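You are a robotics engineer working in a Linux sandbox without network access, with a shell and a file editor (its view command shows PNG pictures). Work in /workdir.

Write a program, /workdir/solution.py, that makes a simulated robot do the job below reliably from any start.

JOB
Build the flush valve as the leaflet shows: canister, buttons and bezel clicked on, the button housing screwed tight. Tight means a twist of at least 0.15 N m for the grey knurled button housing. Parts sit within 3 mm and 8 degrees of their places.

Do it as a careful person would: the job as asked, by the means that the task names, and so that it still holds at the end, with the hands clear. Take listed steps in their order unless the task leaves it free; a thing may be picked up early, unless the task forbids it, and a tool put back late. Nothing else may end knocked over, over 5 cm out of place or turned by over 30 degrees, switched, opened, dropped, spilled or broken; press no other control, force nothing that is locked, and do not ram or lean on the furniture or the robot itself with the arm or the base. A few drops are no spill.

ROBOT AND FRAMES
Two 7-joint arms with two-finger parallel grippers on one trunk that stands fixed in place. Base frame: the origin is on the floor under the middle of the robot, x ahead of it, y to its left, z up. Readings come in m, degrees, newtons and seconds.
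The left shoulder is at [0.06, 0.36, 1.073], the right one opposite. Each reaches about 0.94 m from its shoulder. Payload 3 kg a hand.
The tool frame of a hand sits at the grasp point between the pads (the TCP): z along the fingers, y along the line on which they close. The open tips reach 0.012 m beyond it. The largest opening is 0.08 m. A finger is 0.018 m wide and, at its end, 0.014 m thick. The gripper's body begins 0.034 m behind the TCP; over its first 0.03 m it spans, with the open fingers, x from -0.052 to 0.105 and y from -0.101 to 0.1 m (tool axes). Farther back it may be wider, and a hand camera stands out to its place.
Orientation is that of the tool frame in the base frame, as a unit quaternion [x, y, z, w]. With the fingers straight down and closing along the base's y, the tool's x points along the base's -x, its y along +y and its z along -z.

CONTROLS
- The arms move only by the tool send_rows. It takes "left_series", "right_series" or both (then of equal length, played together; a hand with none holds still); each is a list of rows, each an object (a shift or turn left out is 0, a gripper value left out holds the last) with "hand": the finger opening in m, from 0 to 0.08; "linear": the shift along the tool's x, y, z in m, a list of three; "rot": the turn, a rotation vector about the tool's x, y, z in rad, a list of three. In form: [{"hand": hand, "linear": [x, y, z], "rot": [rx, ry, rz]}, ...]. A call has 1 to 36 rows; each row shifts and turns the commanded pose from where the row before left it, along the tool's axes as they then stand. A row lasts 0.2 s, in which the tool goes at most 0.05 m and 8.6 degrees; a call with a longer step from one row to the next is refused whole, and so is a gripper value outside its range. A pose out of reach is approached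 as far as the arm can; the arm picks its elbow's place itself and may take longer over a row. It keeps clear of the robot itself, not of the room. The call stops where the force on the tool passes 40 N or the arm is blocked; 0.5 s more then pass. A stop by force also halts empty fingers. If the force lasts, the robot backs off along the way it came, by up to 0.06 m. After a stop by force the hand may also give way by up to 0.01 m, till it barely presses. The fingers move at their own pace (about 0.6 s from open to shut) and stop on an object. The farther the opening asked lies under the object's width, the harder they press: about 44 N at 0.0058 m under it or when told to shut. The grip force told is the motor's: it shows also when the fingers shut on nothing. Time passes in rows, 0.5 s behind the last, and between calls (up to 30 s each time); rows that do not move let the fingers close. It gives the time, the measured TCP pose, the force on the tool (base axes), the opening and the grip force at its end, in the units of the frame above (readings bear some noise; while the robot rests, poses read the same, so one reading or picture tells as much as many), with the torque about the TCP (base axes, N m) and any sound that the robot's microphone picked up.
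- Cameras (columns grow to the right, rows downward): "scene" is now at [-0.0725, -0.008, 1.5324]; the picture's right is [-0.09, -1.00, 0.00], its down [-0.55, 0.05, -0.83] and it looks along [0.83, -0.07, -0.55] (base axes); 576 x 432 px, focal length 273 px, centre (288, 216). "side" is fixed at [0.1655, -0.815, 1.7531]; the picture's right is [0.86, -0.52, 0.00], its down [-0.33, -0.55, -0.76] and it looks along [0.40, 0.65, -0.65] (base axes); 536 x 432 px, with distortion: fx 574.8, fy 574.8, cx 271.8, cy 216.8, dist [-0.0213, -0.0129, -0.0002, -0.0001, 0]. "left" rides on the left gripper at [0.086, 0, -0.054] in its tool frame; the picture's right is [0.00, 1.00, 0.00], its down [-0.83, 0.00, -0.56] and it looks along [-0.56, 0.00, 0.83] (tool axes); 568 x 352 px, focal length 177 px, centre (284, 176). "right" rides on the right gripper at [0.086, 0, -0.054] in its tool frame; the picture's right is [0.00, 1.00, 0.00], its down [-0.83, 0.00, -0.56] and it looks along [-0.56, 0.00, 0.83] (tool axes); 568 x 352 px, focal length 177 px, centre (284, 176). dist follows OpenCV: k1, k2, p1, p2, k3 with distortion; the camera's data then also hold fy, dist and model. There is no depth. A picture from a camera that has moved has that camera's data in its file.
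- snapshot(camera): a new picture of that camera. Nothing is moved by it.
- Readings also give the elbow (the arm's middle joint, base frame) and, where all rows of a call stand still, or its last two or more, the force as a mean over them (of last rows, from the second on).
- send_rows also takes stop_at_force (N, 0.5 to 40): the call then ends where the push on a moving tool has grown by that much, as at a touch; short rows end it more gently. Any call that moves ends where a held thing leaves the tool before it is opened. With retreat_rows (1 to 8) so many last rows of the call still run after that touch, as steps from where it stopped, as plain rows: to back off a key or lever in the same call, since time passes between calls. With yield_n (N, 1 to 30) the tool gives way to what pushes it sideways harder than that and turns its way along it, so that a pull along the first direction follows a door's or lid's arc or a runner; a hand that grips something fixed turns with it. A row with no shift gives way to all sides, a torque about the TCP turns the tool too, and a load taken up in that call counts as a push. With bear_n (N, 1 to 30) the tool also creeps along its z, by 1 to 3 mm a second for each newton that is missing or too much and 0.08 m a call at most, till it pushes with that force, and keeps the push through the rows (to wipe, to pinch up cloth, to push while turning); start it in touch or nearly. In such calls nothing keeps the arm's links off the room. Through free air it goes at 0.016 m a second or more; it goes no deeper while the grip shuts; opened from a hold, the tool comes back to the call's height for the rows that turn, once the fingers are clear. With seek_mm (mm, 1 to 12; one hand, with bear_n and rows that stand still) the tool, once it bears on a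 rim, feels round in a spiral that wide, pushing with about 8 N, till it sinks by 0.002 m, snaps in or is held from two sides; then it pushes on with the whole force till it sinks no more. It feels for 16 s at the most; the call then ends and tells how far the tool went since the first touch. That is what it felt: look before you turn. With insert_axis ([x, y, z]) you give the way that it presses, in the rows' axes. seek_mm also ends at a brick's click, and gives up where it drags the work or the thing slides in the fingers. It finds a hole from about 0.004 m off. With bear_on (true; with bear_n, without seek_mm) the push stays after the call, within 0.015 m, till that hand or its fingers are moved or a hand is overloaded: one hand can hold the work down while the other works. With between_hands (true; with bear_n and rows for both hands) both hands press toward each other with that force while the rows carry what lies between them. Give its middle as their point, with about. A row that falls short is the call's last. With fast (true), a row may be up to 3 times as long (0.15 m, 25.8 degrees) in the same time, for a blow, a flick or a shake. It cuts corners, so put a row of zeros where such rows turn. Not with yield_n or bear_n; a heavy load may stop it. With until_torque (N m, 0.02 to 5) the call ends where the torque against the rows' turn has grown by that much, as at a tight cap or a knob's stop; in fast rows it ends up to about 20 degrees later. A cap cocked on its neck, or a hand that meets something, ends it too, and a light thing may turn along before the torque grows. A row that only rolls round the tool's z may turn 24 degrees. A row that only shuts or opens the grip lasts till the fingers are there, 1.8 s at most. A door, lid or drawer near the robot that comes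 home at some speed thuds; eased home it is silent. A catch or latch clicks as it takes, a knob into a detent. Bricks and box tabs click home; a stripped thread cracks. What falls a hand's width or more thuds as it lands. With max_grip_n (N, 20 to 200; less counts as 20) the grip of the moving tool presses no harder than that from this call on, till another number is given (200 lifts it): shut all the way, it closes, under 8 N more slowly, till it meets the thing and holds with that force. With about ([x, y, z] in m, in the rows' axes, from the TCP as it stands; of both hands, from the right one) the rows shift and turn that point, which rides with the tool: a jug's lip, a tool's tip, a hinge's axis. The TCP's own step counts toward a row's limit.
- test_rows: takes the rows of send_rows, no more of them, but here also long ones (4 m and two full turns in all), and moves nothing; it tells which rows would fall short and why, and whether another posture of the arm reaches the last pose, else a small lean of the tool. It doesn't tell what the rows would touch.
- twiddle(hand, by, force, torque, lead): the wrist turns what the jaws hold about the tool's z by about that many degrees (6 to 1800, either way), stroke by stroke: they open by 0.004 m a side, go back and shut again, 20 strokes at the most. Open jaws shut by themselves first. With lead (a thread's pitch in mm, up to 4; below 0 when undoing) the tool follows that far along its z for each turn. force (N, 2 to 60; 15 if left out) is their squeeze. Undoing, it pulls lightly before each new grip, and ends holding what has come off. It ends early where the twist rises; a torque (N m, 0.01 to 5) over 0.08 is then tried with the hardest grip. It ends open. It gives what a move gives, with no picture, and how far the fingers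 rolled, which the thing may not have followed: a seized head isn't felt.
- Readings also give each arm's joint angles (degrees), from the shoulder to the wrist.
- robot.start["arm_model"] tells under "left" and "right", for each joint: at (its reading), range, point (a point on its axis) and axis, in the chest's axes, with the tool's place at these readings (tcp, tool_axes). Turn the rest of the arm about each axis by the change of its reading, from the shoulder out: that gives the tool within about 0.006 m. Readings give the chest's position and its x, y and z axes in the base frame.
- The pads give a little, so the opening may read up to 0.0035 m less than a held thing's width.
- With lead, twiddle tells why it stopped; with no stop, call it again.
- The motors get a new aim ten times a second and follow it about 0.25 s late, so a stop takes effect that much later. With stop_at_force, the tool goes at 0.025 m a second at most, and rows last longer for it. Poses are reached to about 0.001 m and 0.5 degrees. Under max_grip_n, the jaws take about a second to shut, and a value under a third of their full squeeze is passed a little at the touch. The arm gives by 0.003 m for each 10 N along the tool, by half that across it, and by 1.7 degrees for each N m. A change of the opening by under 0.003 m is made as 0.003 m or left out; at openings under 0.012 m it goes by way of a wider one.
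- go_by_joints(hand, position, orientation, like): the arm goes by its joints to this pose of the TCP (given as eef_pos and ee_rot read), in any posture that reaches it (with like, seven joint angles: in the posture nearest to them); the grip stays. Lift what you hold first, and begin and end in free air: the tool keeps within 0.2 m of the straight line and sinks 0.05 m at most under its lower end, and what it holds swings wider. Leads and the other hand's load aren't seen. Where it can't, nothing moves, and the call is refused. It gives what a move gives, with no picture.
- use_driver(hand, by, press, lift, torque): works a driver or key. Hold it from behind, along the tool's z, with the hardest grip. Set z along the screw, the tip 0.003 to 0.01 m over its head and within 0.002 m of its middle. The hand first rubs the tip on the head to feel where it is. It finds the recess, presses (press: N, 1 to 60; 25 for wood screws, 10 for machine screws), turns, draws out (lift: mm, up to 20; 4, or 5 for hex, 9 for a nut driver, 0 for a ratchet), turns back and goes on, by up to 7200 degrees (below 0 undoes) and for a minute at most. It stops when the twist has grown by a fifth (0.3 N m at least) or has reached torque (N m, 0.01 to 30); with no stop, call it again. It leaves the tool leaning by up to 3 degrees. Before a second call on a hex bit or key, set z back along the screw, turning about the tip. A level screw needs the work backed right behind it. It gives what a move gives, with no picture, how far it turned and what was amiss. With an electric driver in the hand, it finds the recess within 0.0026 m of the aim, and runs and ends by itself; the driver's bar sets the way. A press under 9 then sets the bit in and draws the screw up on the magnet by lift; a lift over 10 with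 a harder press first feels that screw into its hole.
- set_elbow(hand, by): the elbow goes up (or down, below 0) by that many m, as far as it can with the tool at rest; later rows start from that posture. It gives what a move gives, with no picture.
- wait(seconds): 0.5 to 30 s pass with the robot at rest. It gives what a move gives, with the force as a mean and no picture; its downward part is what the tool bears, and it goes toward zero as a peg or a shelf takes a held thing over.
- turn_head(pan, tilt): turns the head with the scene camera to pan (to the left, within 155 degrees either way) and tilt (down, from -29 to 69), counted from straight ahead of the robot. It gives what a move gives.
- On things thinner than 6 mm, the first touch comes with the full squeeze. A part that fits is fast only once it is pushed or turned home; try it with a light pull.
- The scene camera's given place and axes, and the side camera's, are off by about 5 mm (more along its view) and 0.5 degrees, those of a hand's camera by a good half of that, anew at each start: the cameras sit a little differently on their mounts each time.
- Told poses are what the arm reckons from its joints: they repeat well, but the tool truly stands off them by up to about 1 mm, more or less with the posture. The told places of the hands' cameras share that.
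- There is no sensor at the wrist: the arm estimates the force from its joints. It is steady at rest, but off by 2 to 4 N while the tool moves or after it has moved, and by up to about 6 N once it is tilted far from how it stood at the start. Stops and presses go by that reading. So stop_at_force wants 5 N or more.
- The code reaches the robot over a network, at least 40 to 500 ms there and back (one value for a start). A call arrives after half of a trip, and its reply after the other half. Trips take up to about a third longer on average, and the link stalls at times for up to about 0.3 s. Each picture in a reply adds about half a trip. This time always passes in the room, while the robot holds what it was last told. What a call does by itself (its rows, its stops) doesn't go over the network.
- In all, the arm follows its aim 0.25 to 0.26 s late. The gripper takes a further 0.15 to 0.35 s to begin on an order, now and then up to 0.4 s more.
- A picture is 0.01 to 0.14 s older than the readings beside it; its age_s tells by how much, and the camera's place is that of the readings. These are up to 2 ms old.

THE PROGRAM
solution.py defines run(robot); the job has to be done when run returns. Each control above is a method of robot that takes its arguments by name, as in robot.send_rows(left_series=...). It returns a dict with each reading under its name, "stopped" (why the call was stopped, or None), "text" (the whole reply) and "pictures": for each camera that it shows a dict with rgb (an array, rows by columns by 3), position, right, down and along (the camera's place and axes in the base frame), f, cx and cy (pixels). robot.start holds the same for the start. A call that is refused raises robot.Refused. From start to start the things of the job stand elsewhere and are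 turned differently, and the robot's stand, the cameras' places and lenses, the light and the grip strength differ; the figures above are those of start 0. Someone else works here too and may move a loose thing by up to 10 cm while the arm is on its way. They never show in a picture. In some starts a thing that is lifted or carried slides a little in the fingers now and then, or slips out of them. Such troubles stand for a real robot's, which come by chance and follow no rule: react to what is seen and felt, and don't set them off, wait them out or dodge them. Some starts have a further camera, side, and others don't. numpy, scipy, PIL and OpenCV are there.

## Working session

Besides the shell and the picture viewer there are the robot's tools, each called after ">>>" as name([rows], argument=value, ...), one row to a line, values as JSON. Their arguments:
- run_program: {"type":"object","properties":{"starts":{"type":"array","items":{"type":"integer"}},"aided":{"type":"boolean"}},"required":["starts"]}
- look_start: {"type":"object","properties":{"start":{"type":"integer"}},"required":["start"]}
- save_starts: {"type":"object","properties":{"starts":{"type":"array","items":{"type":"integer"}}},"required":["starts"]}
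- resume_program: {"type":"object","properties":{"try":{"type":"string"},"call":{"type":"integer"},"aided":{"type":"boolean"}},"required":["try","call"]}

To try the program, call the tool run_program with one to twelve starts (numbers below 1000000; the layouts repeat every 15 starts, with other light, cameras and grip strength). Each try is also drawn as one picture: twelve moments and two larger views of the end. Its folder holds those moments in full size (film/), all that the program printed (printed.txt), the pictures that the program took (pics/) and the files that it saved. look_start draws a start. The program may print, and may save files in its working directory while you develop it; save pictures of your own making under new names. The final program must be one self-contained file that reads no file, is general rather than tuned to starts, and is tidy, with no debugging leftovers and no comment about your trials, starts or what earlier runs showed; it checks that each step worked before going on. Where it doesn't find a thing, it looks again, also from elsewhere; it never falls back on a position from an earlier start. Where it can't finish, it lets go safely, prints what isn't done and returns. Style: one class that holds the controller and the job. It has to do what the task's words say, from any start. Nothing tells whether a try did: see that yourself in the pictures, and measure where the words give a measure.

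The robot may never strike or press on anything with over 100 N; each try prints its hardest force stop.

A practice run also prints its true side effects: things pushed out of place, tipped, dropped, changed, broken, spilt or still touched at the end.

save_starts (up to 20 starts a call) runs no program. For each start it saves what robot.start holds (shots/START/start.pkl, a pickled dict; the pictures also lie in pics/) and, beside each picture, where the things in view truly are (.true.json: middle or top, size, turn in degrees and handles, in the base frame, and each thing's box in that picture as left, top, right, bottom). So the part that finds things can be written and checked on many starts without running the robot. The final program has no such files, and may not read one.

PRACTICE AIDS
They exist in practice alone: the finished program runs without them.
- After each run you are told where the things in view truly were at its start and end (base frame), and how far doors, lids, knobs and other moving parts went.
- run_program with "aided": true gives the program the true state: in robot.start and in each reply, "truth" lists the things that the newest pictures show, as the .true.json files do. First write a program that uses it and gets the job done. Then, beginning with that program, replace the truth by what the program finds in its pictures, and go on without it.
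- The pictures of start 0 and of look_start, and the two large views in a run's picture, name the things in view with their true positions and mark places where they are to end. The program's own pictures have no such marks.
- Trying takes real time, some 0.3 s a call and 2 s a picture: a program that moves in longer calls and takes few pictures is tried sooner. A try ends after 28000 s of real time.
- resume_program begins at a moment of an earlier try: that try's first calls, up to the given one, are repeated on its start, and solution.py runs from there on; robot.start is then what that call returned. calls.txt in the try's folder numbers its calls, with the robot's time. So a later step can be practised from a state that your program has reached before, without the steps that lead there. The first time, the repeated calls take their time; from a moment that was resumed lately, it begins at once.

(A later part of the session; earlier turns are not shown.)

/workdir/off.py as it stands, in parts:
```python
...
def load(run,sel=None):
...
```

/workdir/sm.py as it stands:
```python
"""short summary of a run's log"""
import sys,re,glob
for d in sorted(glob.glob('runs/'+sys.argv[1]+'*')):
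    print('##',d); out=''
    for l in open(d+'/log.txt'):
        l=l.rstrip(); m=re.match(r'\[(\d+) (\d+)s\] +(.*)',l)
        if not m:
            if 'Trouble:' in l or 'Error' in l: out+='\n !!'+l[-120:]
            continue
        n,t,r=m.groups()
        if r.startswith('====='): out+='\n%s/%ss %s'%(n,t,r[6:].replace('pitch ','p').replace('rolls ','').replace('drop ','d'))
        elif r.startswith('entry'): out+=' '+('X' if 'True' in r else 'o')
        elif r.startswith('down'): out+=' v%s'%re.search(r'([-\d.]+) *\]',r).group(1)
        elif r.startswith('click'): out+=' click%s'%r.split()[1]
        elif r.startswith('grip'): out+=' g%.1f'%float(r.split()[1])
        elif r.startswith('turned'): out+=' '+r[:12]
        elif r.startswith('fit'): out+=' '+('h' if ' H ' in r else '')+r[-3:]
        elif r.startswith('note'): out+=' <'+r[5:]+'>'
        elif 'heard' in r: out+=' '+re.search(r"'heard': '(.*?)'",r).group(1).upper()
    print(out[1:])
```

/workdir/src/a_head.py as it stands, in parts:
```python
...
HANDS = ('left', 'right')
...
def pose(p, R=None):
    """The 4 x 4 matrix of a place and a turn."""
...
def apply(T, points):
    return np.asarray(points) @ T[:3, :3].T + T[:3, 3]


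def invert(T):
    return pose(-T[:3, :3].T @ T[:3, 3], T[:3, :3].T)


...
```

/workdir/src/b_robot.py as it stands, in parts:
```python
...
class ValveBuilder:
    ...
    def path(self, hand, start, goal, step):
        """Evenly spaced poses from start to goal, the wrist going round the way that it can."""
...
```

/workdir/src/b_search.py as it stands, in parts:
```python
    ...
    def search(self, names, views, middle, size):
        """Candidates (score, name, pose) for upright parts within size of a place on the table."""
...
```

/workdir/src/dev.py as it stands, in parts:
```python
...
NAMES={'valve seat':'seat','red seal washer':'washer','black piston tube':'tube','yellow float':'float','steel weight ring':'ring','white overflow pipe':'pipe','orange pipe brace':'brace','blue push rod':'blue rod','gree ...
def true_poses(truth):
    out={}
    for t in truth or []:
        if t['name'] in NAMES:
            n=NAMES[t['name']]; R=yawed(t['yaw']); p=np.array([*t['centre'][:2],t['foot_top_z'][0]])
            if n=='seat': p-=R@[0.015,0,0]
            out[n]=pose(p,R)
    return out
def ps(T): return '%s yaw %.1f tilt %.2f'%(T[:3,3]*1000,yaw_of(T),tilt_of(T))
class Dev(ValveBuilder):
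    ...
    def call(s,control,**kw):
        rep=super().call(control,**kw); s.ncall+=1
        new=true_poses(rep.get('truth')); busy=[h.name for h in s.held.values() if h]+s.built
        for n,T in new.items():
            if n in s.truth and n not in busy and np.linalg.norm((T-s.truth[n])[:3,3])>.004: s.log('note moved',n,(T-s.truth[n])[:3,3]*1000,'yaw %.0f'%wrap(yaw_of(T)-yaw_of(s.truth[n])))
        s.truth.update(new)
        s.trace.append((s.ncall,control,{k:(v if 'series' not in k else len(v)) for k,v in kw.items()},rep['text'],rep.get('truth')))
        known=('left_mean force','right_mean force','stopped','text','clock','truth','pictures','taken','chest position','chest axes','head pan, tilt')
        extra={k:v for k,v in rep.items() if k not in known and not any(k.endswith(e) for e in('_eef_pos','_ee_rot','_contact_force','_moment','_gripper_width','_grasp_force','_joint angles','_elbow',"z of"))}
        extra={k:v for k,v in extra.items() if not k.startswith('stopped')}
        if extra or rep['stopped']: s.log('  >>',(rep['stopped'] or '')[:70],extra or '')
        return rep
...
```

```bash
cd /workdir && sed -i "s/known=('left_mean force',/known=('stops so far','left_mean force',/" src/dev.py && python sm.py 019 | cut -c1-200 | head -170
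```

```text
## runs/019_start120
44/89s seat left [-30. -25.   0.] .87 g15.3
62/144s washer right p0 -10 0 d12 .87 g45.4 .76 h.80 o v11.59 .82
87/182s tube left p25 0 0 d0 .90 g22.6 .84 .89 h.84 o v-0.38 .86
113/219s float left p0 0 0 d43 .78 g43.7 .85 .76 h.57 o v43.9 .74
136/253s ring left p0 0 0 d22 .73 g35.7 .84 .75 h.71 o v21.47 .91
161/290s canister left p0 0 0 d0 .91 g32.3 .86 .81 h.91 o v0.98 SNAP click28.0 .87
186/329s pipe right p0 0 -30 d0 .88 .43 g28.9 .83 .87 h.74 o v-0.3 .87
213/371s brace left p0 -76 90 d0 .98 .14 g44.2 .81 .80 h.89 o v0.92 .44
241/417s housing left p0 20 44 d0 .94 g47.4 .73 .86 h.93 o v0.68 POP SNAP .73 .94 g47.3 .71 .92 g47.1 turned 743.9 .94
315/544s green rod right p0 0 0 d1 .92 .72 g8.9 THUD <the right arm stopped: stopped in row 8 (right hand): the held thing left the tool; the commanded pose is now the measured one> <moved green rod [
 !!ght arm stopped: stopped in row 8 (right hand): the held thing left the tool; the commanded pose is now the measured one
 !!<run_path>.Trouble: the green rod is not to be found
## runs/019_start121
44/85s washer right p5 -10 30 d12 .83 g44.5 .81 h.76 o v12.89 .85
 !!<run_path>.Trouble: no arm can take the tube to its place
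## runs/019_start122
44/94s washer right p20 -20 -10 d9 .87 g45.6 .71 h.84 o v9.57 .85
69/165s tube left p5 0 0 d0 .83 g22.5 .86 .91 h.82 o v-0.92 .68
96/208s float left p0 0 0 d43 .76 g43.8 .80 .71 h.59 o v43.51 .85
125/257s ring left p0 -10 0 d22 .74 g36.6 .78 .62 h.63 o v22.59 .70
150/296s canister left p50 -20 0 d0 .65 g32.4 .85 .88 h.92 o v2.18 SNAP click28.0 .55
179/347s pipe right p10 0 -70 d0 .81 .36 g29.1 .86 .85 h.81 o v-0.42 .80
205/391s brace left p0 -63 -52 d0 .94 .25 g44.1 .76 .82 h.78 o v0.38 .42
232/434s housing left p0 -50 -13 d0 .89 .33 g47.4 .69 .79 h.93 o v0.52 .76 .89 g47.4 POP SNAP .67 .83 g47.4 .45 .71 g47.1 turned 749.2 .90
325/606s green rod right p10 0 0 d2 .92 g9.0 .54 .79 h.67 X X X X X X X o v2.49 .76
373/686s blue rod right p15 0 -20 d3 .89 g12.0 .55 .77 h.64 X X o v3.11 .89
405/738s small button right p0 0 -50 d0 .81 g15.9 .56 .76 h.74 o SNAP v0.19 .90
429/774s large button right p0 -110 -50 d0 .74 g22.5 .55 .76 h.82 o v7.65 X SNAP o v0.25 .90
465/833s bezel right p0 0 3 d0 .95 g52.8 .60 .84 h.84 o v1. SNAP click18.0 .77
## runs/019_start123
44/92s washer right p20 -10 -10 d9 .85 g45.1 .62 h.80 o v9.5 .80
67/156s tube left p15 0 0 d0 .83 .84 g21.7 .76 .76 h.84 o v-0.16 .78
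95/200s float left p0 10 -10 d44 .77 g43.3 .72 .79 h.56 o v43.67 .66
118/237s ring left p0 0 0 d22 .69 g37.0 .70 .75 h.64 o v21.67 .75
144/277s canister left p10 0 0 d0 .86 g32.5 .80 .75 h.78 o v1.46 SNAP click28.0 .82
173/325s pipe right p10 0 -80 d0 .88 .41 g29.1 .82 .81 h.78 o v-0.39 .75
199/366s brace left p5 -84 -47 d0 .64 .57 .47 g44.2 .75 .81 h.79 o v0.54 .51
223/404s housing left p0 -70 -3 d0 .93 g47.5 .69 .81 h.96 o v0.36 POP SNAP .62 .88 g47.5 .66 .90 g47.5 turned 750.1 .95
299/538s green rod right p15 0 0 d3 .86 g9.0 .45 .91 h.81 o v2.69 .86
323/574s blue rod right p15 0 -30 d3 .85 .90 g12.0 .46 .81 h.71 X X o v2.9 .95
356/625s small button right p0 20 -60 d0 .89 g16.0 .48 .86 h.81 o SNAP v0.27 .81
381/663s large button right p0 -110 -50 d0 .77 g22.5 .49 .80 h.81 X X X o SNAP v0.46 .78
414/714s bezel right p0 0 33 d0 .92 .89 g52.9 .53 .85 h.79 o v0.72 SNAP click18.0 .78
## runs/019_start124
44/93s washer right p15 -20 0 d9 .84 .87 g45.1 .72 h.77 o v9.23 .78
66/155s tube left p20 0 0 d0 .77 g22.4 <the left arm stopped: stopped in row 4 (left hand): the held thing left the tool; the commanded pose is now the measured one>
90/195s tube left p20 0 0 d0 .80 .76 g22.4 .84 .85 h.75 o v-0.7 .77
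114/232s float left p0 10 0 d43 <moved float [ 54. -58.   0.] yaw 0> .07 <the float is not where it was>
131/259s float left p0 50 0 d43 .71 g43.1 .79 .79 h.66 o v41.78 .80
156/306s ring left p0 0 0 d22 .60 g35.6 <the left arm stopped: stopped in row 4 (left hand): the held thing left the tool; the commanded pose is now the measured one>
179/343s ring left p0 0 0 d22 .69 g35.6 .78 .74 h.64 o v21.76 .81
205/386s canister left p0 0 0 d0 .82 g32.5 .80 .82 h.78 o v2.12 SNAP click28.0 .76
232/431s pipe right p10 0 -50 d0 .75 .83 .37 g29.1 .72 .77 h.80 o v-0.63 .68
259/475s brace left p0 -79 -72 d0 .96 .22 g44.2 .71 .78 h.78 o v0.74 .52
286/519s housing left p0 0 57 d0 .90 g47.3 .67 .83 h.88 o POP v0.39 SNAP .56 .81 g47.3 POP SNAP .61 .73 g47.3 .20 <the seat is not where it was>
 !!<run_path>.Trouble: the seat is not where it was
## runs/019_start125
44/92s seat left [-30. -25.   0.] .61 g15.2
62/148s washer right p20 0 0 d9 .83 g45.8 .13 <the seat is not where it was>
 !!<run_path>.Trouble: the seat is not where it was
## runs/019_start126
44/85s seat left [-35.   5.   0.] .79 g15.4
59/134s washer right p15 0 0 d9 .89 g45.5 .68 h.80 o v9.32 .84
82/168s tube left p25 30 0 d0 .85 g22.3 <the left arm stopped: stopped in row 4 (left hand): the held thing left the tool; the commanded pose is now the measured one>
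105/202s tube left p25 30 0 d0 .87 .82 g21.5 .84 .87 h.88 o v-0.08 .81
133/243s float left p0 10 0 d43 .79 g44.4 .83 .76 h.73 o v41.95 .80
160/283s ring left p5 0 0 d21 .71 g36.8 .78 .71 h.65 o v20.18 .87
184/317s canister left p20 0 0 d0 .82 g32.8 .80 .67 h.84 o v2.08 SNAP click28.0 .35
212/360s pipe right p0 0 -40 d0 .88 .47 g28.7 .39 .38 h.90 X o v0.03 .88
246/410s brace left p0 -85 -82 d0 .95 .36 g44.1 .59 .80 h.84 o v0.67 .52
270/445s housing left p5 20 44 d0 .94 g47.6 .69 .80 h.86 o v0.74 .76 .95 g47.3 POP SNAP .74 .92 g47.3 .71 .92 g47.3 turned 747.9 .89
354/583s green rod right p5 0 0 d2 .79 g9.0 .39 .85 h.80 o v1.79 .89
383/623s blue rod right p10 0 0 d2 .64 .88 g11.9 .52 .85 h.75 o v2.05 .92
407/654s small button right p5 0 -30 d0 .90 g15.7 .52 .82 h.88 o v1.2 SNAP click14.0 .94
435/692s large button right p10 -70 -20 d0 .73 g22.9 .51 .77 h.62 o v1.23 SNAP click14.0 .85
460/726s bezel left p5 0 -19 d0 <moved bezel [  7. -68.   0.] yaw -3> .37 g0.0 <the fingers did not shut on the bezel>
484/764s bezel right p10 0 12 d0 .99 g54.2 .53 .83 h.98 o v0.14 SNAP click18.0 .80
## runs/019_start127
44/94s seat right [-35.  15.   0.] .59 g15.2
59/146s washer right p10 0 -10 d10 .89 g45.9 .62 h.86 o v9.51 .87
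83/183s tube left p40 10 0 d0 .72 .67 g21.7 .59 .57 h.79 o v-0.32 .72
107/220s float left p5 0 0 d43 .74 g43.7 .60 .68 h.53 o v43.24 .72
134/266s ring right p5 0 0 d21 .69 g35.7 .63 .65 h.74 o v22.01 .92
159/308s canister left p45 0 0 d0 .58 g32.5 .47 .56 h.86 o v1.15 SNAP click28.0 .59
188/360s pipe right p0 0 -60 d0 .83 .83 .48 g29.1 .62 .75 h.84 o v1.39 .74
214/401s brace left p20 -78 -64 d0 .94 .40 g44.0 .59 .67 h.79 o v0.2 .33
241/444s housing left p5 -60 -18 d0 .80 .30 g47.4 .54 .76 h.86 o v0.63 .65 .83 g47.1 .61 .77 g47.1 POP SNAP .57 .78 g47.4 turned 765.9 .65
336/614s green rod right p5 0 0 d2 .87 g9.0 .44 .90 h.79 o v1.97 .61
361/650s blue rod right p5 0 0 d2 .70 .85 .35 g11.8 .53 .85 h.67 o v1.58 .95
389/692s small button right p5 -70 -30 d0 .72 g15.8 .52 .84 h.58 o v1.13 SNAP click14.0 .96
415/730s large button right p5 -10 -20 d0 .80 g22.3 .49 .74 h.86 o v1.02 SNAP click14.0 .88
439/766s bezel right p5 -60 6 d0 .88 g53.6 .57 .90 h.90 o v0.1 SNAP click18.0 .83
## runs/019_start128
44/107s seat right [-30. -25.   0.] .70 g15.1
61/167s washer right p20 -30 -10 d9 .83 g45.7 .63 h.67 o v11.5 .83
88/214s tube left p10 0 0 d0 .78 g22.3 <the left arm stopped: stopped in row 5 (left hand): the held thing left the tool; the commanded pose is now the measured one>
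 !!left arm stopped: stopped in row 5 (left hand): the held thing left the tool; the commanded pose is now the measured one
 !!<run_path>.Trouble: the tube is not to be found
## runs/019_start129
44/93s seat right [-40.   0.   0.] .80 g15.5
61/150s washer right p15 10 0 d9 .85 g45.7 .71 h.66 o v9.48 .79
86/187s tube left p15 -10 0 d0 .85 .85 g22.0 .88 .91 h.85 o v-0.34 .83
112/228s float left p0 40 0 d43 .79 g43.9 .84 .77 h.73 o v44.15 .72
135/266s ring left p0 0 0 d22 .68 g36.2 .79 .75 h.67 o v21.68 .81
160/305s canister left p5 0 0 d0 .90 g32.4 .84 .81 h.80 o v2.22 SNAP click28.0 .86
188/353s pipe right p30 0 -20 d0 .64 .36 g29.2 .75 .77 h.88 o v-0.87 .67
214/396s brace left p0 -46 83 d0 .97 g44.3 .73 .79 h.87 o v0.45 .33
240/438s housing left p0 40 39 d0 .95 g47.5 .75 .84 h.91 o v0.21 POP SNAP .72 .92 g47.3 POP SNAP .72 .94 g47.3 turned 746.2 .86
316/578s green rod right p30 0 0 d4 .72 g8.8 .42 .73 h.71 o v3.87 .69
343/620s blue rod right p20 0 0 d3 .84 g11.9 .47 .72 h.82 o v3.54 .50
370/661s small button right p0 -60 -10 d0 .80 g15.5 .57 .73 h.80 o SNAP v0.31 .85
395/698s large button right p5 -10 -10 d0 .92 g22.9 .57 .76 h.88 o SNAP v-0.2 .90
420/735s bezel right p0 0 28 d0 .97 g54.2 .60 .80 h.79 o v0.76 SNAP click18.0 .75
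```

View /workdir/start0/pics/000_scene.png

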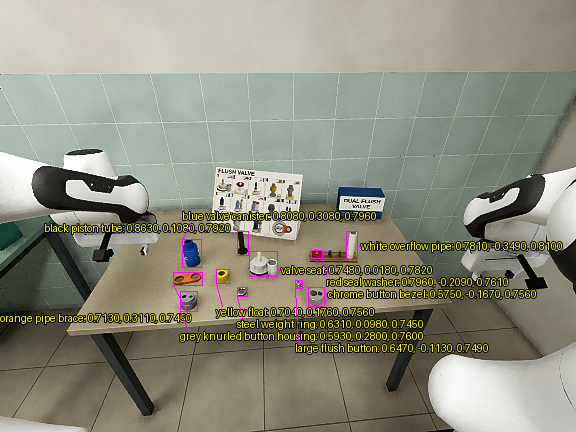

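```bash
cd /workdir && cut -c1-220 runs/019_start125/log.txt | sed -n 1,40p; ls runs/019_start125; cat runs/019_start125/printed.txt | head
```

```text
[44 92s] found seat 55/38 wash 50/26 tube 49/9 floa 61/2 ring 59/23 cani 34/9 pipe 44/26 brac 52/25 hous 54/31 gree 17/3 ERR8 blue 29/15 ERR9 smal 37/28 larg 39/27 beze 46/29
[44 92s] found seat 57/39 wash 58/22 tube 53/9 floa 65/2 ring 62/22 cani 36/7 pipe 57/25 brac 55/25 hous 62/32 gree 24/4 blue 41/16 smal 44/28 larg 44/27 beze 53/27
[44 92s] leaflet 0.5619670790918353
[44 92s] mount left [ 1.92  1.07 -1.35] [ 0.37  0.23 -0.16]
[44 92s] mount right [-2.03 -0.12 -2.94] [0.05 0.02 0.06]
[44 92s] leaflet [ 984. -124.  740.] yaw -9.0 tilt 0.00
[44 92s] err seat 1.3 wash 1.1 tube 1.2 floa 1.0 ring 0.5 cani 0.4 pipe 0.9 brac 1.3 hous 1.5 gree 0.9 blue 1.4 smal 0.4 larg 0.8 beze 0.7 boar 1.2
[44 92s] == checkpoint survey
[44 92s] ===== seat left [-30. -25.   0.]
[50 128s]     fit ['seat']  3 d [-0.09 -0.22  0.43] r [-0.    0.    0.15] share 0.61
[53 133s]    settle [0.01 0.36 0.54]
[54 134s]    settle [ 0.21 -0.74  0.84]
[55 136s]    settle [-0.69  0.66 -0.56]
[56 138s]    settle [0.91 0.16 0.44]
[57 140s] grip 15.2 33.9 [0.9, -1.0, 1.5]
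[62 148s] == checkpoint seat
[62 148s] ===== washer right pitch 20 rolls 0 0 drop 9
[67 159s]     fit ['washer']  2 d [-0.11  0.14 -0.53] r [-0.  0. -0.] share 0.83
[70 163s]    settle [0.8  0.3  0.17]
[71 165s]    settle [-0.1   0.    0.67]
[72 167s] grip 45.8 33.5 [1.1, 1.3, -0.5]
[79 175s]     fit ['seat']  3 d [-0.11  0.05 -0.18] r [-0.    0.   -0.06] share 0.13
[79 175s] note the seat is not where it was
[79 175s] Traceback (most recent call last):
  File "solution.py", line 1082, in run
    b.add(name); b.checkpoint(name)
    ~~~~~^^^^^^
  File "solution.py", line 966, in add
    return self.put_on(name, plan)
           ~~~~~~~~~~~^^^^^^^^^^^^
  File "solution.py", line 949, in put_on
    self.insert(name, plan)
    ~~~~~~~~~~~^^^^^^^^^^^^
  File "solution.py", line 862, in insert
    self.measure_valve(step.mate, views)
    ~~~~~~~~~~~~~~~~~~^^^^^^^^^^^^^^^^^^
  File "solution.py", line 796, in measure_valve
    self.measure([{name: self.world[name] for name in self.built}], views, (3, 3, 1, 0, 0, 4))
    ~~~~~~~~~~~~^^^^^^^^^^^^^^^^^^^^^^^^^^^^^^^^^^^^^^^^^^^^^^^^^^^^^^^^^^^^^^^^^^^^^^^^^^^^^^
  File "solution.py", line 780, in measure
calls.txt
film
film.png
log.txt
pics
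printed.txt
solution.py
state_44.pkl
state_62.pkl
trace.pkl
  raise Trouble(f'the {name} is not where it was')
<run_path>.Trouble: the seat is not where it was
```

```bash
cd /workdir && grep -n "===== housing" runs/019_start124/log.txt; awk '/===== housing/{f=1} f' runs/019_start124/log.txt | cut -c1-200 | grep -v settle | head -60
```

```text
154:[286 519s] ===== housing left pitch 0 rolls 0 57 drop 0
[286 519s] ===== housing left pitch 0 rolls 0 57 drop 0
[292 528s]     fit ['housing']  3 d [-0.16 -0.09 -0.39] r [-0.   0.   1.4] share 0.90
[298 538s] grip 47.300000000000004 39.8 [-0.2, -1.5, 2.6]
[305 547s]     fit ['seat', 'washer', 'tube', 'float', 'ring', 'canister', 'pipe', 'brace']  3 d [ 0.13 -0.17 -0.13] r [ 0.   0.  -0.6] share 0.67
[305 547s]     fit ['canister']  3 d [-0.21 -0.23  0.27] r [-0.  0. -0.] share 0.83
[305 547s]     fit ['housing'] H 3 d [0.02 0.16 0.06] r [-0.14  0.55 -0.13] share 0.88
[309 555s] entry False [ 0.06 -0.32  3.49] 0.32 [0.1, -0.9, 0.9] 47.300000000000004
[310 557s]   >>  {'heard': 'pop'}
[310 557s] down False [0.34 0.41 0.39] 0.20 [-1.4, 0.7, 5.5] 47.300000000000004
[311 561s] twist 100 [ 0.6 -0.1 -0.5] roll -43 [0.8, -1.5, 6.6] [-0.04, 0.13, 0.0]
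[312 565s] twist 100 [ 0.2 -0.2 -1.4] roll -143 [-0.5, -0.8, 6.7] [-0.12, -0.15, -0.02]
[313 567s] twist 47 [-0.2 -0.5 -1.5] roll -190 [-0.1, -1.2, 7.2] [-0.2, 0.13, -0.11]
[315 570s]   >>  {'heard': 'snap'}
[323 585s]     fit ['seat', 'washer', 'tube', 'float', 'ring', 'canister', 'pipe', 'brace', 'housing']  3 d [0.15 0.37 0.52] r [ 0.   -0.    0.13] share 0.56
[323 585s]     fit ['housing']  3 d [ 0.27  0.75 -0.35] r [-0.    0.   -0.27] share 0.81
[328 593s] grip 47.300000000000004 40.2 [0.3, -1.3, 0.4]
[328 593s] truth housing [725.   3. 875.] yaw 41.0 tilt 0.00; canister [725.   3. 776.] yaw -102.0 tilt 0.00; seat [724.12   1.67 740.  ] yaw -102.0 tilt 0.00;
[329 597s]   >>  {'heard': 'pop'}
[329 597s] twist 100 [-0.1  0.4 -0.9] roll -0 [-2.2, 0.7, 8.0] [0.26, -0.07, 0.07]
[330 601s] twist 100 [ 0.3 -0.4 -1.5] roll -100 [2.4, -0.8, 7.0] [-0.01, 0.05, -0.02]
[331 604s] twist 90 [-0.2 -0.9 -2.4] roll -190 [0.4, -2.3, 8.4] [0.11, 0.17, 0.11]
[333 607s]   >>  {'heard': 'snap'}
[341 622s]     fit ['seat', 'washer', 'tube', 'float', 'ring', 'canister', 'pipe', 'brace', 'housing']  3 d [-0.55  0.24  0.05] r [-0.  -0.   0.7] share 0.61
[341 622s]     fit ['housing']  3 d [-0.01  0.41 -0.24] r [-0.    0.    0.01] share 0.73
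[345 628s] grip 47.300000000000004 40.0 [-0.8, 0.1, -0.1]
[345 628s] truth housing [724.   4. 873.] yaw 111.0 tilt 0.00; canister [724.   4. 776.] yaw -107.0 tilt 0.00; seat [724.12   1.67 740.  ] yaw -102.0 tilt 0.00;
[346 632s] twist 100 [ 0.1  0.7 -0.6] roll 1 [-2.3, 1.6, 8.0] [0.2, 0.08, -0.01]
[347 635s] twist 79 [ 1.   0.8 -0.8] roll -78 [1.2, 0.8, 7.8] [0.1, 0.06, -0.01]
[348 637s] twist 4 [ 2.   0.7 -1.3] roll -82 [-2.4, 6.5, 24.8] [0.04, 0.24, -0.02]
[349 638s] twist 4 [ 2.   0.7 -1.4] roll -86 [-0.4, 5.3, 25.8] [-0.03, 0.24, 0.08]
[350 640s] twist 4 [ 1.8  0.6 -1.5] roll -90 [3.1, 3.8, 25.4] [0.21, 0.13, 0.03]
[351 641s] twist 4 [ 1.5  0.4 -1.6] roll -94 [5.6, 4.2, 25.5] [0.09, -0.02, -0.01]
[352 643s] twist 4 [ 1.1  0.5 -1.8] roll -98 [5.2, 2.9, 26.6] [0.13, -0.07, -0.05]
[353 644s] twist 4 [ 0.7  0.3 -1.9] roll -102 [6.0, 2.9, 25.7] [0.16, 0.02, 0.06]
[354 646s] twist 4 [ 0.6 -0.1 -2. ] roll -106 [5.8, 2.9, 26.5] [0.31, -0.05, 0.07]
[355 647s] twist 4 [-0.5 -1.9 -2.2] roll -110 [7.9, -2.9, 25.5] [0.31, 0.07, -0.09]
[356 649s] twist 4 [-1.4 -3.6 -2.3] roll -114 [3.9, -5.7, 26.2] [0.2, 0.2, 0.0]
[357 650s] twist 4 [-2.2 -3.9 -2.5] roll -117 [-1.4, -7.6, 26.8] [0.32, 0.14, 0.01]
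[358 652s] twist 4 [-2.9 -2.  -2.2] roll -122 [-8.2, -5.9, 26.0] [0.11, -0.06, -0.03]
[359 653s] twist 4 [-2.3  0.3 -2.1] roll -126 [-10.3, -2.0, 27.2] [0.17, 0.18, -0.1]
[360 655s] twist 4 [-0.3  2.6 -1.8] roll -130 [-10.2, 0.9, 26.2] [0.44, 0.29, 0.02]
[361 656s] twist 4 [ 0.2  3.7 -1.9] roll -134 [-8.1, 5.3, 26.3] [0.47, 0.14, 0.05]
[362 658s] twist 4 [ 1.7  4.2 -1.9] roll -138 [-4.0, 7.9, 26.4] [0.53, 0.1, -0.01]
[363 659s] twist 4 [ 4.1  3.1 -2.6] roll -142 [5.5, 8.6, 26.2] [0.22, -0.11, -0.12]
[364 661s] twist 4 [ 3.3  0.2 -2. ] roll -146 [9.5, 3.6, 25.3] [0.34, -0.11, 0.12]
[365 662s] twist 4 [ 1.  -1.6 -1.4] roll -149 [9.5, 2.0, 26.0] [0.06, -0.23, 0.11]
[366 664s] twist 4 [-0.5 -3.8 -1.6] roll -154 [6.8, -4.9, 27.2] [0.1, -0.23, 0.12]
[367 665s] twist 4 [-1.7 -4.6 -1.3] roll -158 [5.0, -8.3, 25.9] [-0.19, -0.08, 0.11]
[368 667s] twist 4 [-2.4 -4.9 -1.7] roll -162 [1.3, -11.5, 26.0] [-0.37, 0.06, -0.08]
[369 668s] twist 4 [-3.3 -3.2 -1.1] roll -166 [-2.2, -11.7, 25.7] [-0.46, 0.21, -0.01]
[370 670s] twist 4 [-2.8 -1.9 -1.4] roll -170 [-8.0, -8.7, 26.6] [-0.51, 0.4, -0.04]
[371 671s] twist 4 [-2.3 -0.2 -1.5] roll -174 [-9.8, -8.2, 25.8] [-0.29, 0.66, -0.09]
[372 673s] twist 4 [-1.8  1.1 -1.4] roll -178 [-12.2, -4.3, 26.7] [-0.01, 0.62, 0.01]
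[373 674s] twist 4 [-0.8  1.9 -1.1] roll -182 [-10.0, -0.3, 26.3] [0.0, 0.6, 0.07]
[384 694s]     fit ['seat', 'washer', 'tube', 'float', 'ring', 'canister', 'pipe', 'brace', 'housing']  3 d [-0.36  0.25 -0.16] r [-0.   -0.    0.41] share 0.20
[384 694s] note the seat is not where it was
[384 694s] Traceback (most recent call last):
  File "solution.py", line 1082, in run
    b.add(name); b.checkpoint(name)
    ~~~~~^^^^^^
```

```bash
cd /workdir && cat > /tmp/t.py <<'E'
from off import *
D=pickle.load(open('runs/019_start125/trace.pkl','rb'))
last=None
for n,c,kw,text,truth in D['trace']:
    if truth:
        T=true_poses(truth).get('seat')
        if T is not None and (last is None or np.linalg.norm(T-last)>.001): print(n,c,ps(T)); last=T
for n,c,kw,text,truth in D['trace']:
    if 56<=n<=66 and c!='fit': print(n,c,kw,re.findall(r'(?:left|right)_eef_pos: \[.*?\]',text))
E
python /tmp/t.py; for s in 120 122 123 126 127 129; do echo == $s; grep -E "twist [0-9] |turned" runs/019_start$s/log.txt | cut -c1-120; done
```

```text
1 send_rows [759.6   42.29 740.  ] yaw -125.0 tilt 0.00
58 send_rows [759.6   43.29 743.  ] yaw -125.0 tilt 0.00
59 send_rows [728.6   17.29 746.  ] yaw -125.0 tilt 0.00
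60 send_rows [729.6   17.29 740.  ] yaw -125.0 tilt 0.00
64 send_rows [750.6   65.29 740.  ] yaw -125.0 tilt 0.00
56 send_rows {'left_series': 7} ['left_eef_pos: [0.7603, 0.0428, 0.8145]', 'right_eef_pos: [0.5411, -0.4199, 0.9936]']
57 send_rows {'left_series': 3} ['left_eef_pos: [0.7603, 0.0424, 0.8149]', 'right_eef_pos: [0.541, -0.42, 0.9936]']
58 send_rows {'left_series': 3} ['left_eef_pos: [0.7603, 0.0426, 0.8179]', 'right_eef_pos: [0.5411, -0.42, 0.9935]']
59 send_rows {'left_series': 2} ['left_eef_pos: [0.73, 0.0174, 0.8207]', 'right_eef_pos: [0.5412, -0.42, 0.9935]']
60 send_rows {'left_series': 6, 'stop_at_force': 7} ['left_eef_pos: [0.7301, 0.017, 0.8148]', 'right_eef_pos: [0.541, -0.42, 0.9936]']
61 send_rows {'left_series': 3} ['left_eef_pos: [0.7299, 0.0171, 0.8148]', 'right_eef_pos: [0.5411, -0.42, 0.9936]']
62 send_rows {'left_series': 5} ['left_eef_pos: [0.7298, 0.0173, 0.8476]', 'right_eef_pos: [0.5411, -0.42, 0.9936]']
63 send_rows {'left_series': 12} ['left_eef_pos: [0.5413, 0.418, 0.994]', 'right_eef_pos: [0.5411, -0.42, 0.9936]']
64 send_rows {'right_series': 22} ['left_eef_pos: [0.5412, 0.4176, 0.994]', 'right_eef_pos: [0.8222, -0.0631, 0.8016]']
65 snapshot {'camera': 'right'} []
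66 send_rows {'right_series': 4} ['left_eef_pos: [0.5413, 0.4175, 0.994]', 'right_eef_pos: [0.8366, -0.1057, 0.7925]']
== 120
[303 528s] twist 4 [ 0.  -0.5 -2. ] roll -96 [-4.0, 0.0, 26.1] [0.26, 0.24, 0.17]
[304 530s] twist 4 [-0.1 -0.5 -2.3] roll -100 [-5.8, 0.1, 25.6] [0.12, 0.13, 0.16]
[305 531s] twist 4 [-0.1 -0.5 -2.4] roll -104 [-3.6, 0.2, 25.8] [-0.04, 0.17, 0.18]
[306 533s] twist 4 [ 0.  -0.4 -2.6] roll -108 [-4.1, 1.1, 26.7] [-0.14, 0.39, 0.05]
[307 534s] twist 4 [-0.2 -0.3 -2.8] roll -111 [0.5, -1.0, 26.4] [0.07, 0.4, 0.09]
[308 536s] twist 4 [-0.1 -0.4 -2.9] roll -116 [-2.5, -2.2, 25.7] [0.34, 0.21, 0.21]
[309 537s] twist 4 [-0.3 -0.6 -3.1] roll -119 [-2.4, -0.8, 25.6] [0.18, 0.31, 0.47]
[310 538s] twist 2 [-0.2 -0.5 -3.1] roll -121 [-3.9, 0.5, 27.0] [0.18, 0.28, 0.56]
[310 538s] turned 743.9777141047456
== 122
[294 555s] twist 4 [ 0.  -0.9 -2.1] roll -153 [-7.9, 1.5, 25.2] [0.26, 0.08, 0.15]
[295 556s] twist 4 [-0.5 -0.6 -2.3] roll -157 [-6.4, -0.4, 26.8] [0.25, 0.06, 0.06]
[296 558s] twist 4 [-0.4 -0.4 -2.4] roll -161 [-6.3, -0.3, 25.7] [0.24, 0.0, 0.15]
[297 560s] twist 4 [-0.4 -0.6 -2.6] roll -165 [-5.3, -0.8, 25.7] [0.06, -0.02, 0.25]
[298 561s] twist 2 [-0.5 -0.4 -2.7] roll -167 [-3.6, -2.1, 24.9] [0.12, 0.15, 0.39]
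[299 562s] twist 2 [-0.1 -0.2 -2.7] roll -169 [-4.2, -1.1, 25.0] [0.02, 0.02, 0.4]
[300 564s] twist 2 [ 0.1 -0.1 -2.8] roll -171 [-4.5, -1.1, 26.4] [0.08, 0.11, 0.34]
[301 566s] twist 2 [ 0.2  0.3 -2.8] roll -173 [-1.4, -1.8, 25.9] [0.1, -0.01, 0.31]
[302 567s] twist 2 [ 0.3  0.3 -2.9] roll -175 [-1.3, -2.2, 25.8] [0.17, 0.03, 0.32]
[303 569s] twist 2 [ 0.5  0.3 -3.2] roll -177 [-2.3, 0.5, 26.0] [0.01, 0.02, 0.34]
[304 570s] twist 2 [ 0.5  0.4 -3.2] roll -179 [1.0, -0.6, 26.4] [0.0, 0.1, 0.36]
[305 572s] twist 2 [ 0.6  0.4 -3.3] roll -181 [0.7, -1.5, 26.5] [0.06, 0.1, 0.48]
[320 599s] twist 2 [ 1.1 -0.1 -0.2] roll 99 [-6.2, 5.0, 25.8] [0.13, 0.3, 0.24]
[321 600s] twist 2 [ 1.2 -0.1 -0.5] roll 98 [-3.8, 3.8, 25.3] [-0.04, 0.11, 0.51]
[321 600s] turned 749.2136183147142
== 123
[285 519s] twist 4 [ 0.5  0.2 -2.4] roll -144 [-5.5, 5.7, 26.2] [0.04, 0.28, -0.12]
[286 520s] twist 4 [ 0.5  0.2 -2.6] roll -148 [-1.3, 4.3, 24.7] [0.0, 0.33, -0.03]
[287 522s] twist 4 [ 0.5  0.1 -2.8] roll -152 [-2.6, 4.2, 26.2] [-0.17, 0.28, 0.01]
[288 523s] twist 4 [ 0.5 -0.1 -3.2] roll -156 [-0.3, 1.0, 25.6] [0.04, 0.01, 0.1]
[289 525s] twist 4 [ 0.4 -0.1 -3.3] roll -160 [2.0, 1.9, 25.8] [-0.05, 0.08, 0.05]
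[290 526s] twist 4 [ 0.4 -0.1 -3.4] roll -164 [2.6, 1.6, 26.2] [-0.21, 0.39, 0.08]
[291 528s] twist 4 [ 0.5 -0.1 -3.4] roll -168 [2.5, 0.8, 25.4] [-0.07, 0.32, 0.1]
[292 529s] twist 4 [ 0.4 -0.1 -3.5] roll -171 [2.1, 2.2, 27.0] [-0.14, 0.38, 0.33]
[293 530s] twist 2 [ 0.5 -0.1 -3.5] roll -173 [2.8, 1.4, 25.8] [-0.08, 0.39, 0.51]
[294 532s] twist 2 [ 0.  -0.4 -3.4] roll -175 [4.1, -1.5, 26.0] [-0.05, 0.41, 0.48]
[294 532s] turned 750.1866207423186
== 126
[338 562s] twist 4 [ 0.7  0.  -1.5] roll -39 [-6.9, 4.7, 25.8] [0.01, -0.02, 0.06]
[339 564s] twist 4 [ 0.6  0.  -1.5] roll -43 [-4.3, 2.7, 25.7] [0.07, -0.02, 0.03]
[340 565s] twist 4 [ 0.2  0.3 -1.4] roll -47 [-0.9, 1.6, 25.9] [0.17, -0.04, 0.01]
[341 566s] twist 4 [ 0.3  0.2 -1.5] roll -51 [-0.6, 0.6, 26.1] [0.17, 0.07, 0.07]
[342 568s] twist 4 [ 0.3  0.3 -1.6] roll -54 [-2.6, 2.0, 25.9] [0.0, 0.0, 0.23]
[343 569s] twist 2 [ 0.3  0.2 -2.3] roll -56 [0.9, 1.0, 25.0] [0.07, -0.02, 0.26]
[344 570s] twist 2 [ 0.4  0.1 -2.8] roll -59 [-2.3, 1.7, 26.9] [0.04, 0.01, 0.35]
[345 572s] twist 2 [ 0.2  0.1 -2.9] roll -60 [1.6, 1.4, 26.7] [0.08, 0.0, 0.37]
[346 573s] twist 2 [ 0.1  0.1 -3.2] roll -62 [3.2, 1.2, 25.4] [0.09, 0.15, 0.41]
[347 574s] twist 2 [ 0.1 -0.1 -3.3] roll -64 [2.7, -1.3, 25.6] [0.12, -0.07, 0.4]
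[348 576s] twist 2 [-0.2 -1.3 -3.2] roll -66 [2.0, -1.0, 26.1] [-0.03, 0.26, 0.33]
[349 577s] twist 2 [-0.2 -1.4 -3.3] roll -68 [0.6, -1.3, 26.3] [-0.02, 0.18, 0.58]
[349 577s] turned 747.923262361502
== 127
[311 578s] twist 4 [ 1.   0.1 -1.2] roll -40 [-4.7, 6.1, 25.0] [0.07, 0.29, 0.14]
[312 579s] twist 4 [ 1.   0.3 -2. ] roll -44 [-4.6, 4.6, 24.9] [0.12, 0.32, 0.14]
[313 580s] twist 4 [ 0.8  0.4 -2.2] roll -48 [-1.5, 4.0, 26.2] [0.13, 0.25, 0.02]
[314 582s] twist 4 [ 0.6  0.4 -2.2] roll -52 [3.1, 2.7, 25.1] [0.16, 0.37, 0.22]
[315 584s] twist 4 [ 0.6  0.3 -2.3] roll -56 [2.8, 1.7, 25.5] [0.1, 0.28, 0.26]
[316 585s] twist 2 [ 0.6  0.2 -2.3] roll -58 [2.9, 1.8, 25.4] [0.11, 0.35, 0.31]
[317 586s] twist 2 [ 0.6  0.2 -2.3] roll -60 [2.5, 2.8, 26.4] [0.09, 0.39, 0.26]
[318 588s] twist 2 [ 0.4  0.1 -2.3] roll -62 [3.4, 0.6, 25.5] [0.18, 0.38, 0.27]
[319 590s] twist 2 [ 0.5  0.  -2.3] roll -64 [3.4, 0.5, 26.3] [0.18, 0.43, 0.3]
[320 591s] twist 2 [ 0.4 -0.1 -2.4] roll -66 [3.1, 0.3, 27.1] [0.12, 0.46, 0.21]
[321 593s] twist 2 [ 0.4 -0.3 -2.4] roll -68 [3.0, -0.1, 26.8] [0.11, 0.47, 0.25]
[322 594s] twist 2 [ 0.4 -0.8 -2.5] roll -70 [4.1, -1.2, 25.2] [-0.01, 0.36, 0.33]
[323 596s] twist 2 [-0.3 -1.5 -2.5] roll -72 [5.0, -3.8, 24.5] [0.08, 0.36, 0.29]
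[324 597s] twist 2 [-0.7 -2.  -2.6] roll -74 [4.0, -5.5, 25.5] [0.14, 0.37, 0.37]
[325 599s] twist 2 [-1.3 -2.5 -2.6] roll -76 [0.8, -7.5, 26.5] [0.26, 0.67, 0.37]
[326 600s] twist 2 [-2.  -2.2 -2.8] roll -78 [-3.3, -7.9, 26.0] [0.34, 0.52, 0.42]
[327 602s] twist 2 [-2.1 -1.  -2.7] roll -80 [-6.2, -6.6, 26.5] [0.32, 0.46, 0.4]
[328 603s] twist 2 [-1.6  0.3 -2.7] roll -82 [-9.2, -2.5, 25.5] [0.15, 0.29, 0.31]
[329 605s] twist 2 [-0.3  1.5 -2.6] roll -84 [-10.4, 0.3, 25.5] [0.21, 0.26, 0.3]
[330 606s] twist 2 [ 0.1  1.9 -2.8] roll -86 [-7.0, 1.5, 25.5] [0.19, 0.29, 0.56]
[331 608s] twist 2 [ 0.4  1.9 -2.7] roll -87 [-4.8, 1.6, 27.0] [0.39, 0.37, 0.73]
[331 608s] turned 765.9762455561466
== 129
[301 557s] twist 4 [ 0.5 -0.3 -1.9] roll -100 [-5.2, 3.8, 25.8] [0.29, 0.35, -0.09]
[302 558s] twist 4 [ 0.4 -0.1 -2. ] roll -104 [-3.4, 1.0, 26.4] [0.25, 0.06, -0.03]
[303 560s] twist 4 [ 0.4 -0.1 -2.1] roll -108 [-3.2, 0.1, 26.0] [0.38, 0.17, -0.04]
[304 562s] twist 4 [ 0.5 -0.2 -2.2] roll -112 [-2.6, 1.2, 25.3] [0.39, 0.13, 0.09]
[305 563s] twist 4 [ 0.3 -0.2 -2.3] roll -116 [-1.2, 0.3, 26.2] [0.42, 0.04, 0.32]
[306 565s] twist 2 [ 0.2 -0.2 -2.4] roll -118 [0.6, -0.3, 27.0] [0.42, 0.2, 0.28]
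[307 566s] twist 2 [ 0.3 -0.2 -2.5] roll -120 [0.1, -0.5, 25.9] [0.48, 0.08, 0.31]
[308 568s] twist 2 [ 0.2 -0.2 -2.6] roll -122 [0.4, -1.8, 25.9] [0.26, 0.16, 0.23]
[309 569s] twist 2 [ 0.2 -0.1 -2.6] roll -124 [2.4, -2.5, 26.1] [0.34, 0.05, 0.27]
[310 570s] twist 2 [ 0.2 -0.1 -2.7] roll -126 [2.1, -2.7, 26.1] [0.43, -0.02, 0.41]
[311 572s] twist 2 [ 0.4 -0.3 -2.7] roll -127 [-1.1, 0.0, 26.4] [0.42, -0.05, 0.53]
[311 572s] turned 746.2271786393603
```

```bash
cd /workdir && cat > o6.py <<'E'
"""true in-hand drift of held parts"""
from off import *
import sys
for d in sorted(glob.glob('runs/'+sys.argv[1]+'*')):
    if not os.path.exists(d+'/trace.pkl'): continue
    D=pickle.load(open(d+'/trace.pkl','rb')); out=[]
    rel={}
    for n,c,kw,text,truth in D['trace']:
        if c=='fit' or not truth: continue
        for h in HANDS:
            m=re.search(h+r'_eef_pos: \[(.*?)\]',text); q=re.search(h+r'_ee_rot: \[(.*?)\]',text); g=re.search(h+r'_grasp_force: ([\d.]+)',text)
            if not(m and q and g): continue
            T=pose(eval(m.group(1)),Rotation.from_quat(eval(q.group(1))).as_matrix())
            if float(g.group(1))>15:
                ts=[t for t in truth if t['name'] in NAMES and NAMES[t['name']]!='board']
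                if h not in rel:
                    t=min(ts,key=lambda t:np.linalg.norm((np.array(t['centre'])-T[:3,3])*[1,1,.2]))
                    rel[h]=[t['name'],[],n]
                for t in ts:
                    if t['name']==rel[h][0]: rel[h][1].append((n,apply(invert(T),t['centre'])*1000,t.get('size')))
            elif h in rel:
                nm,L,n0=rel.pop(h)
                if len(L)>1:
                    P=np.array([p for _,p,_ in L]); dev=np.abs(P-P[0]).max(1)
                    if dev.max()>2.2:
                        k=np.argmax(dev>2.2); out.append('  %s from %d: at %d (%d/%d) %s -> last %s'%(NAMES[nm],n0,L[k][0],k,len(L),P[k]-P[0],P[-1]-P[0]))
    print(d); print('\n'.join(out))
E
python o6.py 019; python o6.py 018;python o6.py 017; python o6.py 016
```

```text
runs/019_start120
  green rod from 326: at 328 (2/3) [ 14.46 -47.55 192.49] -> last [ 14.46 -47.55 192.49]
runs/019_start121

runs/019_start122

runs/019_start123

runs/019_start124
  tube from 78: at 79 (1/2) [16.61  0.99 36.53] -> last [16.61  0.99 36.53]
  ring from 167: at 168 (1/2) [ 0.69 -0.73 40.09] -> last [ 0.69 -0.73 40.09]
runs/019_start125

runs/019_start126
  tube from 93: at 94 (1/2) [17.62  0.71 36.58] -> last [17.62  0.71 36.58]
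  canister from 194: at 209 (12/13) [ 0.51  0.39 -2.65] -> last [ 0.51  0.39 -2.65]
  housing from 335: at 347 (12/17) [-0.81 -0.   -2.3 ] -> last [-0.37  0.1  -2.1 ]
runs/019_start127
  large button from 425: at 429 (3/9) [-0.28  2.37 -0.38] -> last [ 0.75  1.55 -0.27]
  bezel from 450: at 454 (3/9) [-0.08  2.27 -0.49] -> last [ 0.16  1.05 -0.72]
runs/019_start128
  tube from 100: at 102 (2/3) [ 13.76  99.31 141.72] -> last [ 13.76  99.31 141.72]
runs/019_start129
  canister from 172: at 185 (10/11) [ 1.52 -0.16 -2.27] -> last [ 1.52 -0.16 -2.27]
runs/017_start105

runs/017_start111

runs/017_start114

runs/017_start118

runs/016_start105

runs/016_start107

runs/016_start111

runs/016_start114
```

```bash
cd /workdir && awk '/===== green/{f=1} /===== small/{f=0} f' runs/019_start122/log.txt | cut -c1-170 | grep -v "^.*settle" | head -40;  awk '/===== large/{f=1} /===== bezel/{f=0} f' runs/019_start123/log.txt | cut -c1-170 | grep -v "^.*settle" | head -40
```

```text
[325 606s] ===== green rod right pitch 10 rolls 0 0 drop 2
[332 617s]     fit ['green rod']  3 d [ 0.61 -0.17 -0.93] r [ 0.5  -0.62 -0.02] share 0.92
[336 623s] grip 9.0 38.6 [-0.1, 0.2, 0.8]
[343 631s]     fit ['seat', 'washer', 'tube', 'float', 'ring', 'canister', 'pipe', 'brace', 'housing']  3 d [ 0.11 -0.33  0.73] r [ 0.    0.   -0.27] share 0.54
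[343 631s]     fit ['housing']  3 d [-0.46 -0.45  0.6 ] r [-0.    0.    2.49] share 0.79
[343 631s]     fit ['green rod'] H 3 d [ 0.07 -0.03  0.02] r [ 0.    0.03 -0.  ] share 0.67
[347 640s]   >> stopped in row 8 (right hand): the force on the tool changed by as muc 
[347 640s] entry True [-0.07 -0.14 16.08] 0.18 [-1.2, 0.1, 0.6] 9.0
[350 646s]   >> stopped in row 7 (right hand): the force on the tool changed by as muc 
[350 646s] entry True [ 0.48  1.12 16.49] 0.36 [-0.7, -0.4, 0.7] 9.0
[353 651s]   >> stopped in row 8 (right hand): the force on the tool changed by as muc 
[353 651s] entry True [-0.57  0.16 15.98] 0.18 [-0.6, -1.3, 0.3] 9.0
[357 659s]   >> stopped in row 7 (right hand): the force on the tool changed by as muc 
[357 659s] entry True [-0.46 -0.28 15.68] 0.24 [-1.2, -1.7, 0.6] 9.0
[360 664s]   >> stopped in row 6 (right hand): the force on the tool changed by as muc 
[360 664s] entry True [ 0.69 -0.63 16.48] 0.11 [-0.7, 1.0, -0.1] 9.0
[363 670s]   >> stopped in row 8 (right hand): the force on the tool changed by as muc 
[363 670s] entry True [ 0.68  1.12 16.39] 0.24 [0.3, 1.1, -0.7] 9.0
[365 674s]   >> stopped in row 7 (right hand): the force on the tool changed by as muc 
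[365 674s] entry True [-1.08  0.97 16.38] 0.17 [0.0, -0.6, 0.7] 9.0
[369 682s] entry False [-0.7  -0.79  9.69] 0.22 [0.0, -0.2, 0.0] 9.0
[370 683s] down False [-1.2  -0.89  2.49] 0.22 [0.2, 0.2, 1.3] 9.0
[373 686s]     fit ['green rod']  1 d [-0.07  0.02 -0.34] r [-0. -0. -0.] share 0.76
[373 686s] truth green rod [714.   6. 895.] yaw -68.0 tilt 0.00;
[373 686s] == checkpoint green rod
[373 686s] ===== blue rod right pitch 15 rolls 0 -20 drop 3
[379 695s]     fit ['blue rod']  3 d [ 0.53 -0.14 -0.68] r [-0.17 -0.87 -0.01] share 0.89
[385 705s] grip 12.0 38.5 [-0.1, 0.2, 0.1]
[392 714s]     fit ['seat', 'washer', 'tube', 'float', 'ring', 'canister', 'pipe', 'brace', 'housing', 'green rod']  3 d [-0.13 -0.21  0.8 ] r [-0.   -0.   -0.04] share 0
[392 714s]     fit ['housing', 'green rod']  3 d [-0.34 -0.24  0.35] r [-0.    0.    0.28] share 0.77
[392 714s]     fit ['blue rod'] H 3 d [ 0.02  0.02 -0.02] r [ 0.    0.03 -0.  ] share 0.64
[395 721s]   >> stopped in row 9 (right hand): the force on the tool changed by as muc 
[395 721s] entry True [ 0.02  0.49 15.51] 0.29 [-0.6, -0.9, 1.1] 12.0
[399 729s]   >> stopped in row 8 (right hand): the force on the tool changed by as muc 
[399 729s] entry True [-0.04  0.48 15.31] 0.28 [0.1, -0.4, 1.8] 12.0
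[401 733s] entry False [-0.48  0.43  8.61] 0.14 [-1.5, -0.9, -0.2] 12.0
[402 734s] down False [-0.38  0.23  3.11] 0.14 [-1.2, -1.4, -0.3] 12.0
[405 738s]     fit ['blue rod']  1 d [-0.44 -0.07 -1.01] r [ 0. -0.  0.] share 0.89
[405 738s] truth blue rod [710.  29. 895.] yaw -45.0 tilt 0.00;
[405 738s] == checkpoint blue rod
[381 663s] ===== large button right pitch 0 rolls -110 -50 drop 0
[387 671s]     fit ['large button']  3 d [-0.09 -0.38  0.22] r [ 0.  0. -0.] share 0.77
[392 679s] grip 22.5 29.0 [-0.6, 0.7, 0.2]
[399 689s]     fit ['seat', 'washer', 'tube', 'float', 'ring', 'canister', 'pipe', 'brace', 'housing', 'green rod', 'blue rod', 'small button']  3 d [-0.16 -0.2   0.31] r
[399 689s]     fit ['housing', 'green rod', 'blue rod', 'small button']  3 d [ 0.04 -0.02  0.04] r [-0.   -0.    0.45] share 0.80
[399 689s]     fit ['large button'] H 3 d [0.23 0.09 0.17] r [ 0.03 -0.16  0.  ] share 0.81
[402 695s]   >> stopped in row 7 (right hand): the force on the tool changed by as muc 
[402 695s] entry True [0.58 0.34 7.76] 0.08 [0.1, 0.8, 0.2] 22.4
[404 699s]   >> stopped in row 7 (right hand): the force on the tool changed by as muc 
[404 699s] entry True [0.88 0.04 8.16] 0.08 [-0.3, 0.4, 0.2] 22.4
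[407 704s]   >> stopped in row 7 (right hand): the force on the tool changed by as muc 
[407 704s] entry True [-0.04  0.53  7.86] 0.38 [0.2, -0.4, 0.3] 22.4
[410 710s] entry False [-0.75 -0.08  1.86] 0.04 [1.0, -0.4, 1.8] 22.4
[411 711s]   >>  {'heard': 'snap'}
[411 711s] down False [-0.22 -0.22  0.46] 0.23 [0.7, 1.2, 7.4] 22.4
[414 714s]     fit ['large button']  1 d [0.01 0.26 0.4 ] r [-0. -0. -0.] share 0.78
[414 714s] truth large button [714.  16. 916.] yaw -162.0 tilt 0.00;
[414 714s] == checkpoint large button
```

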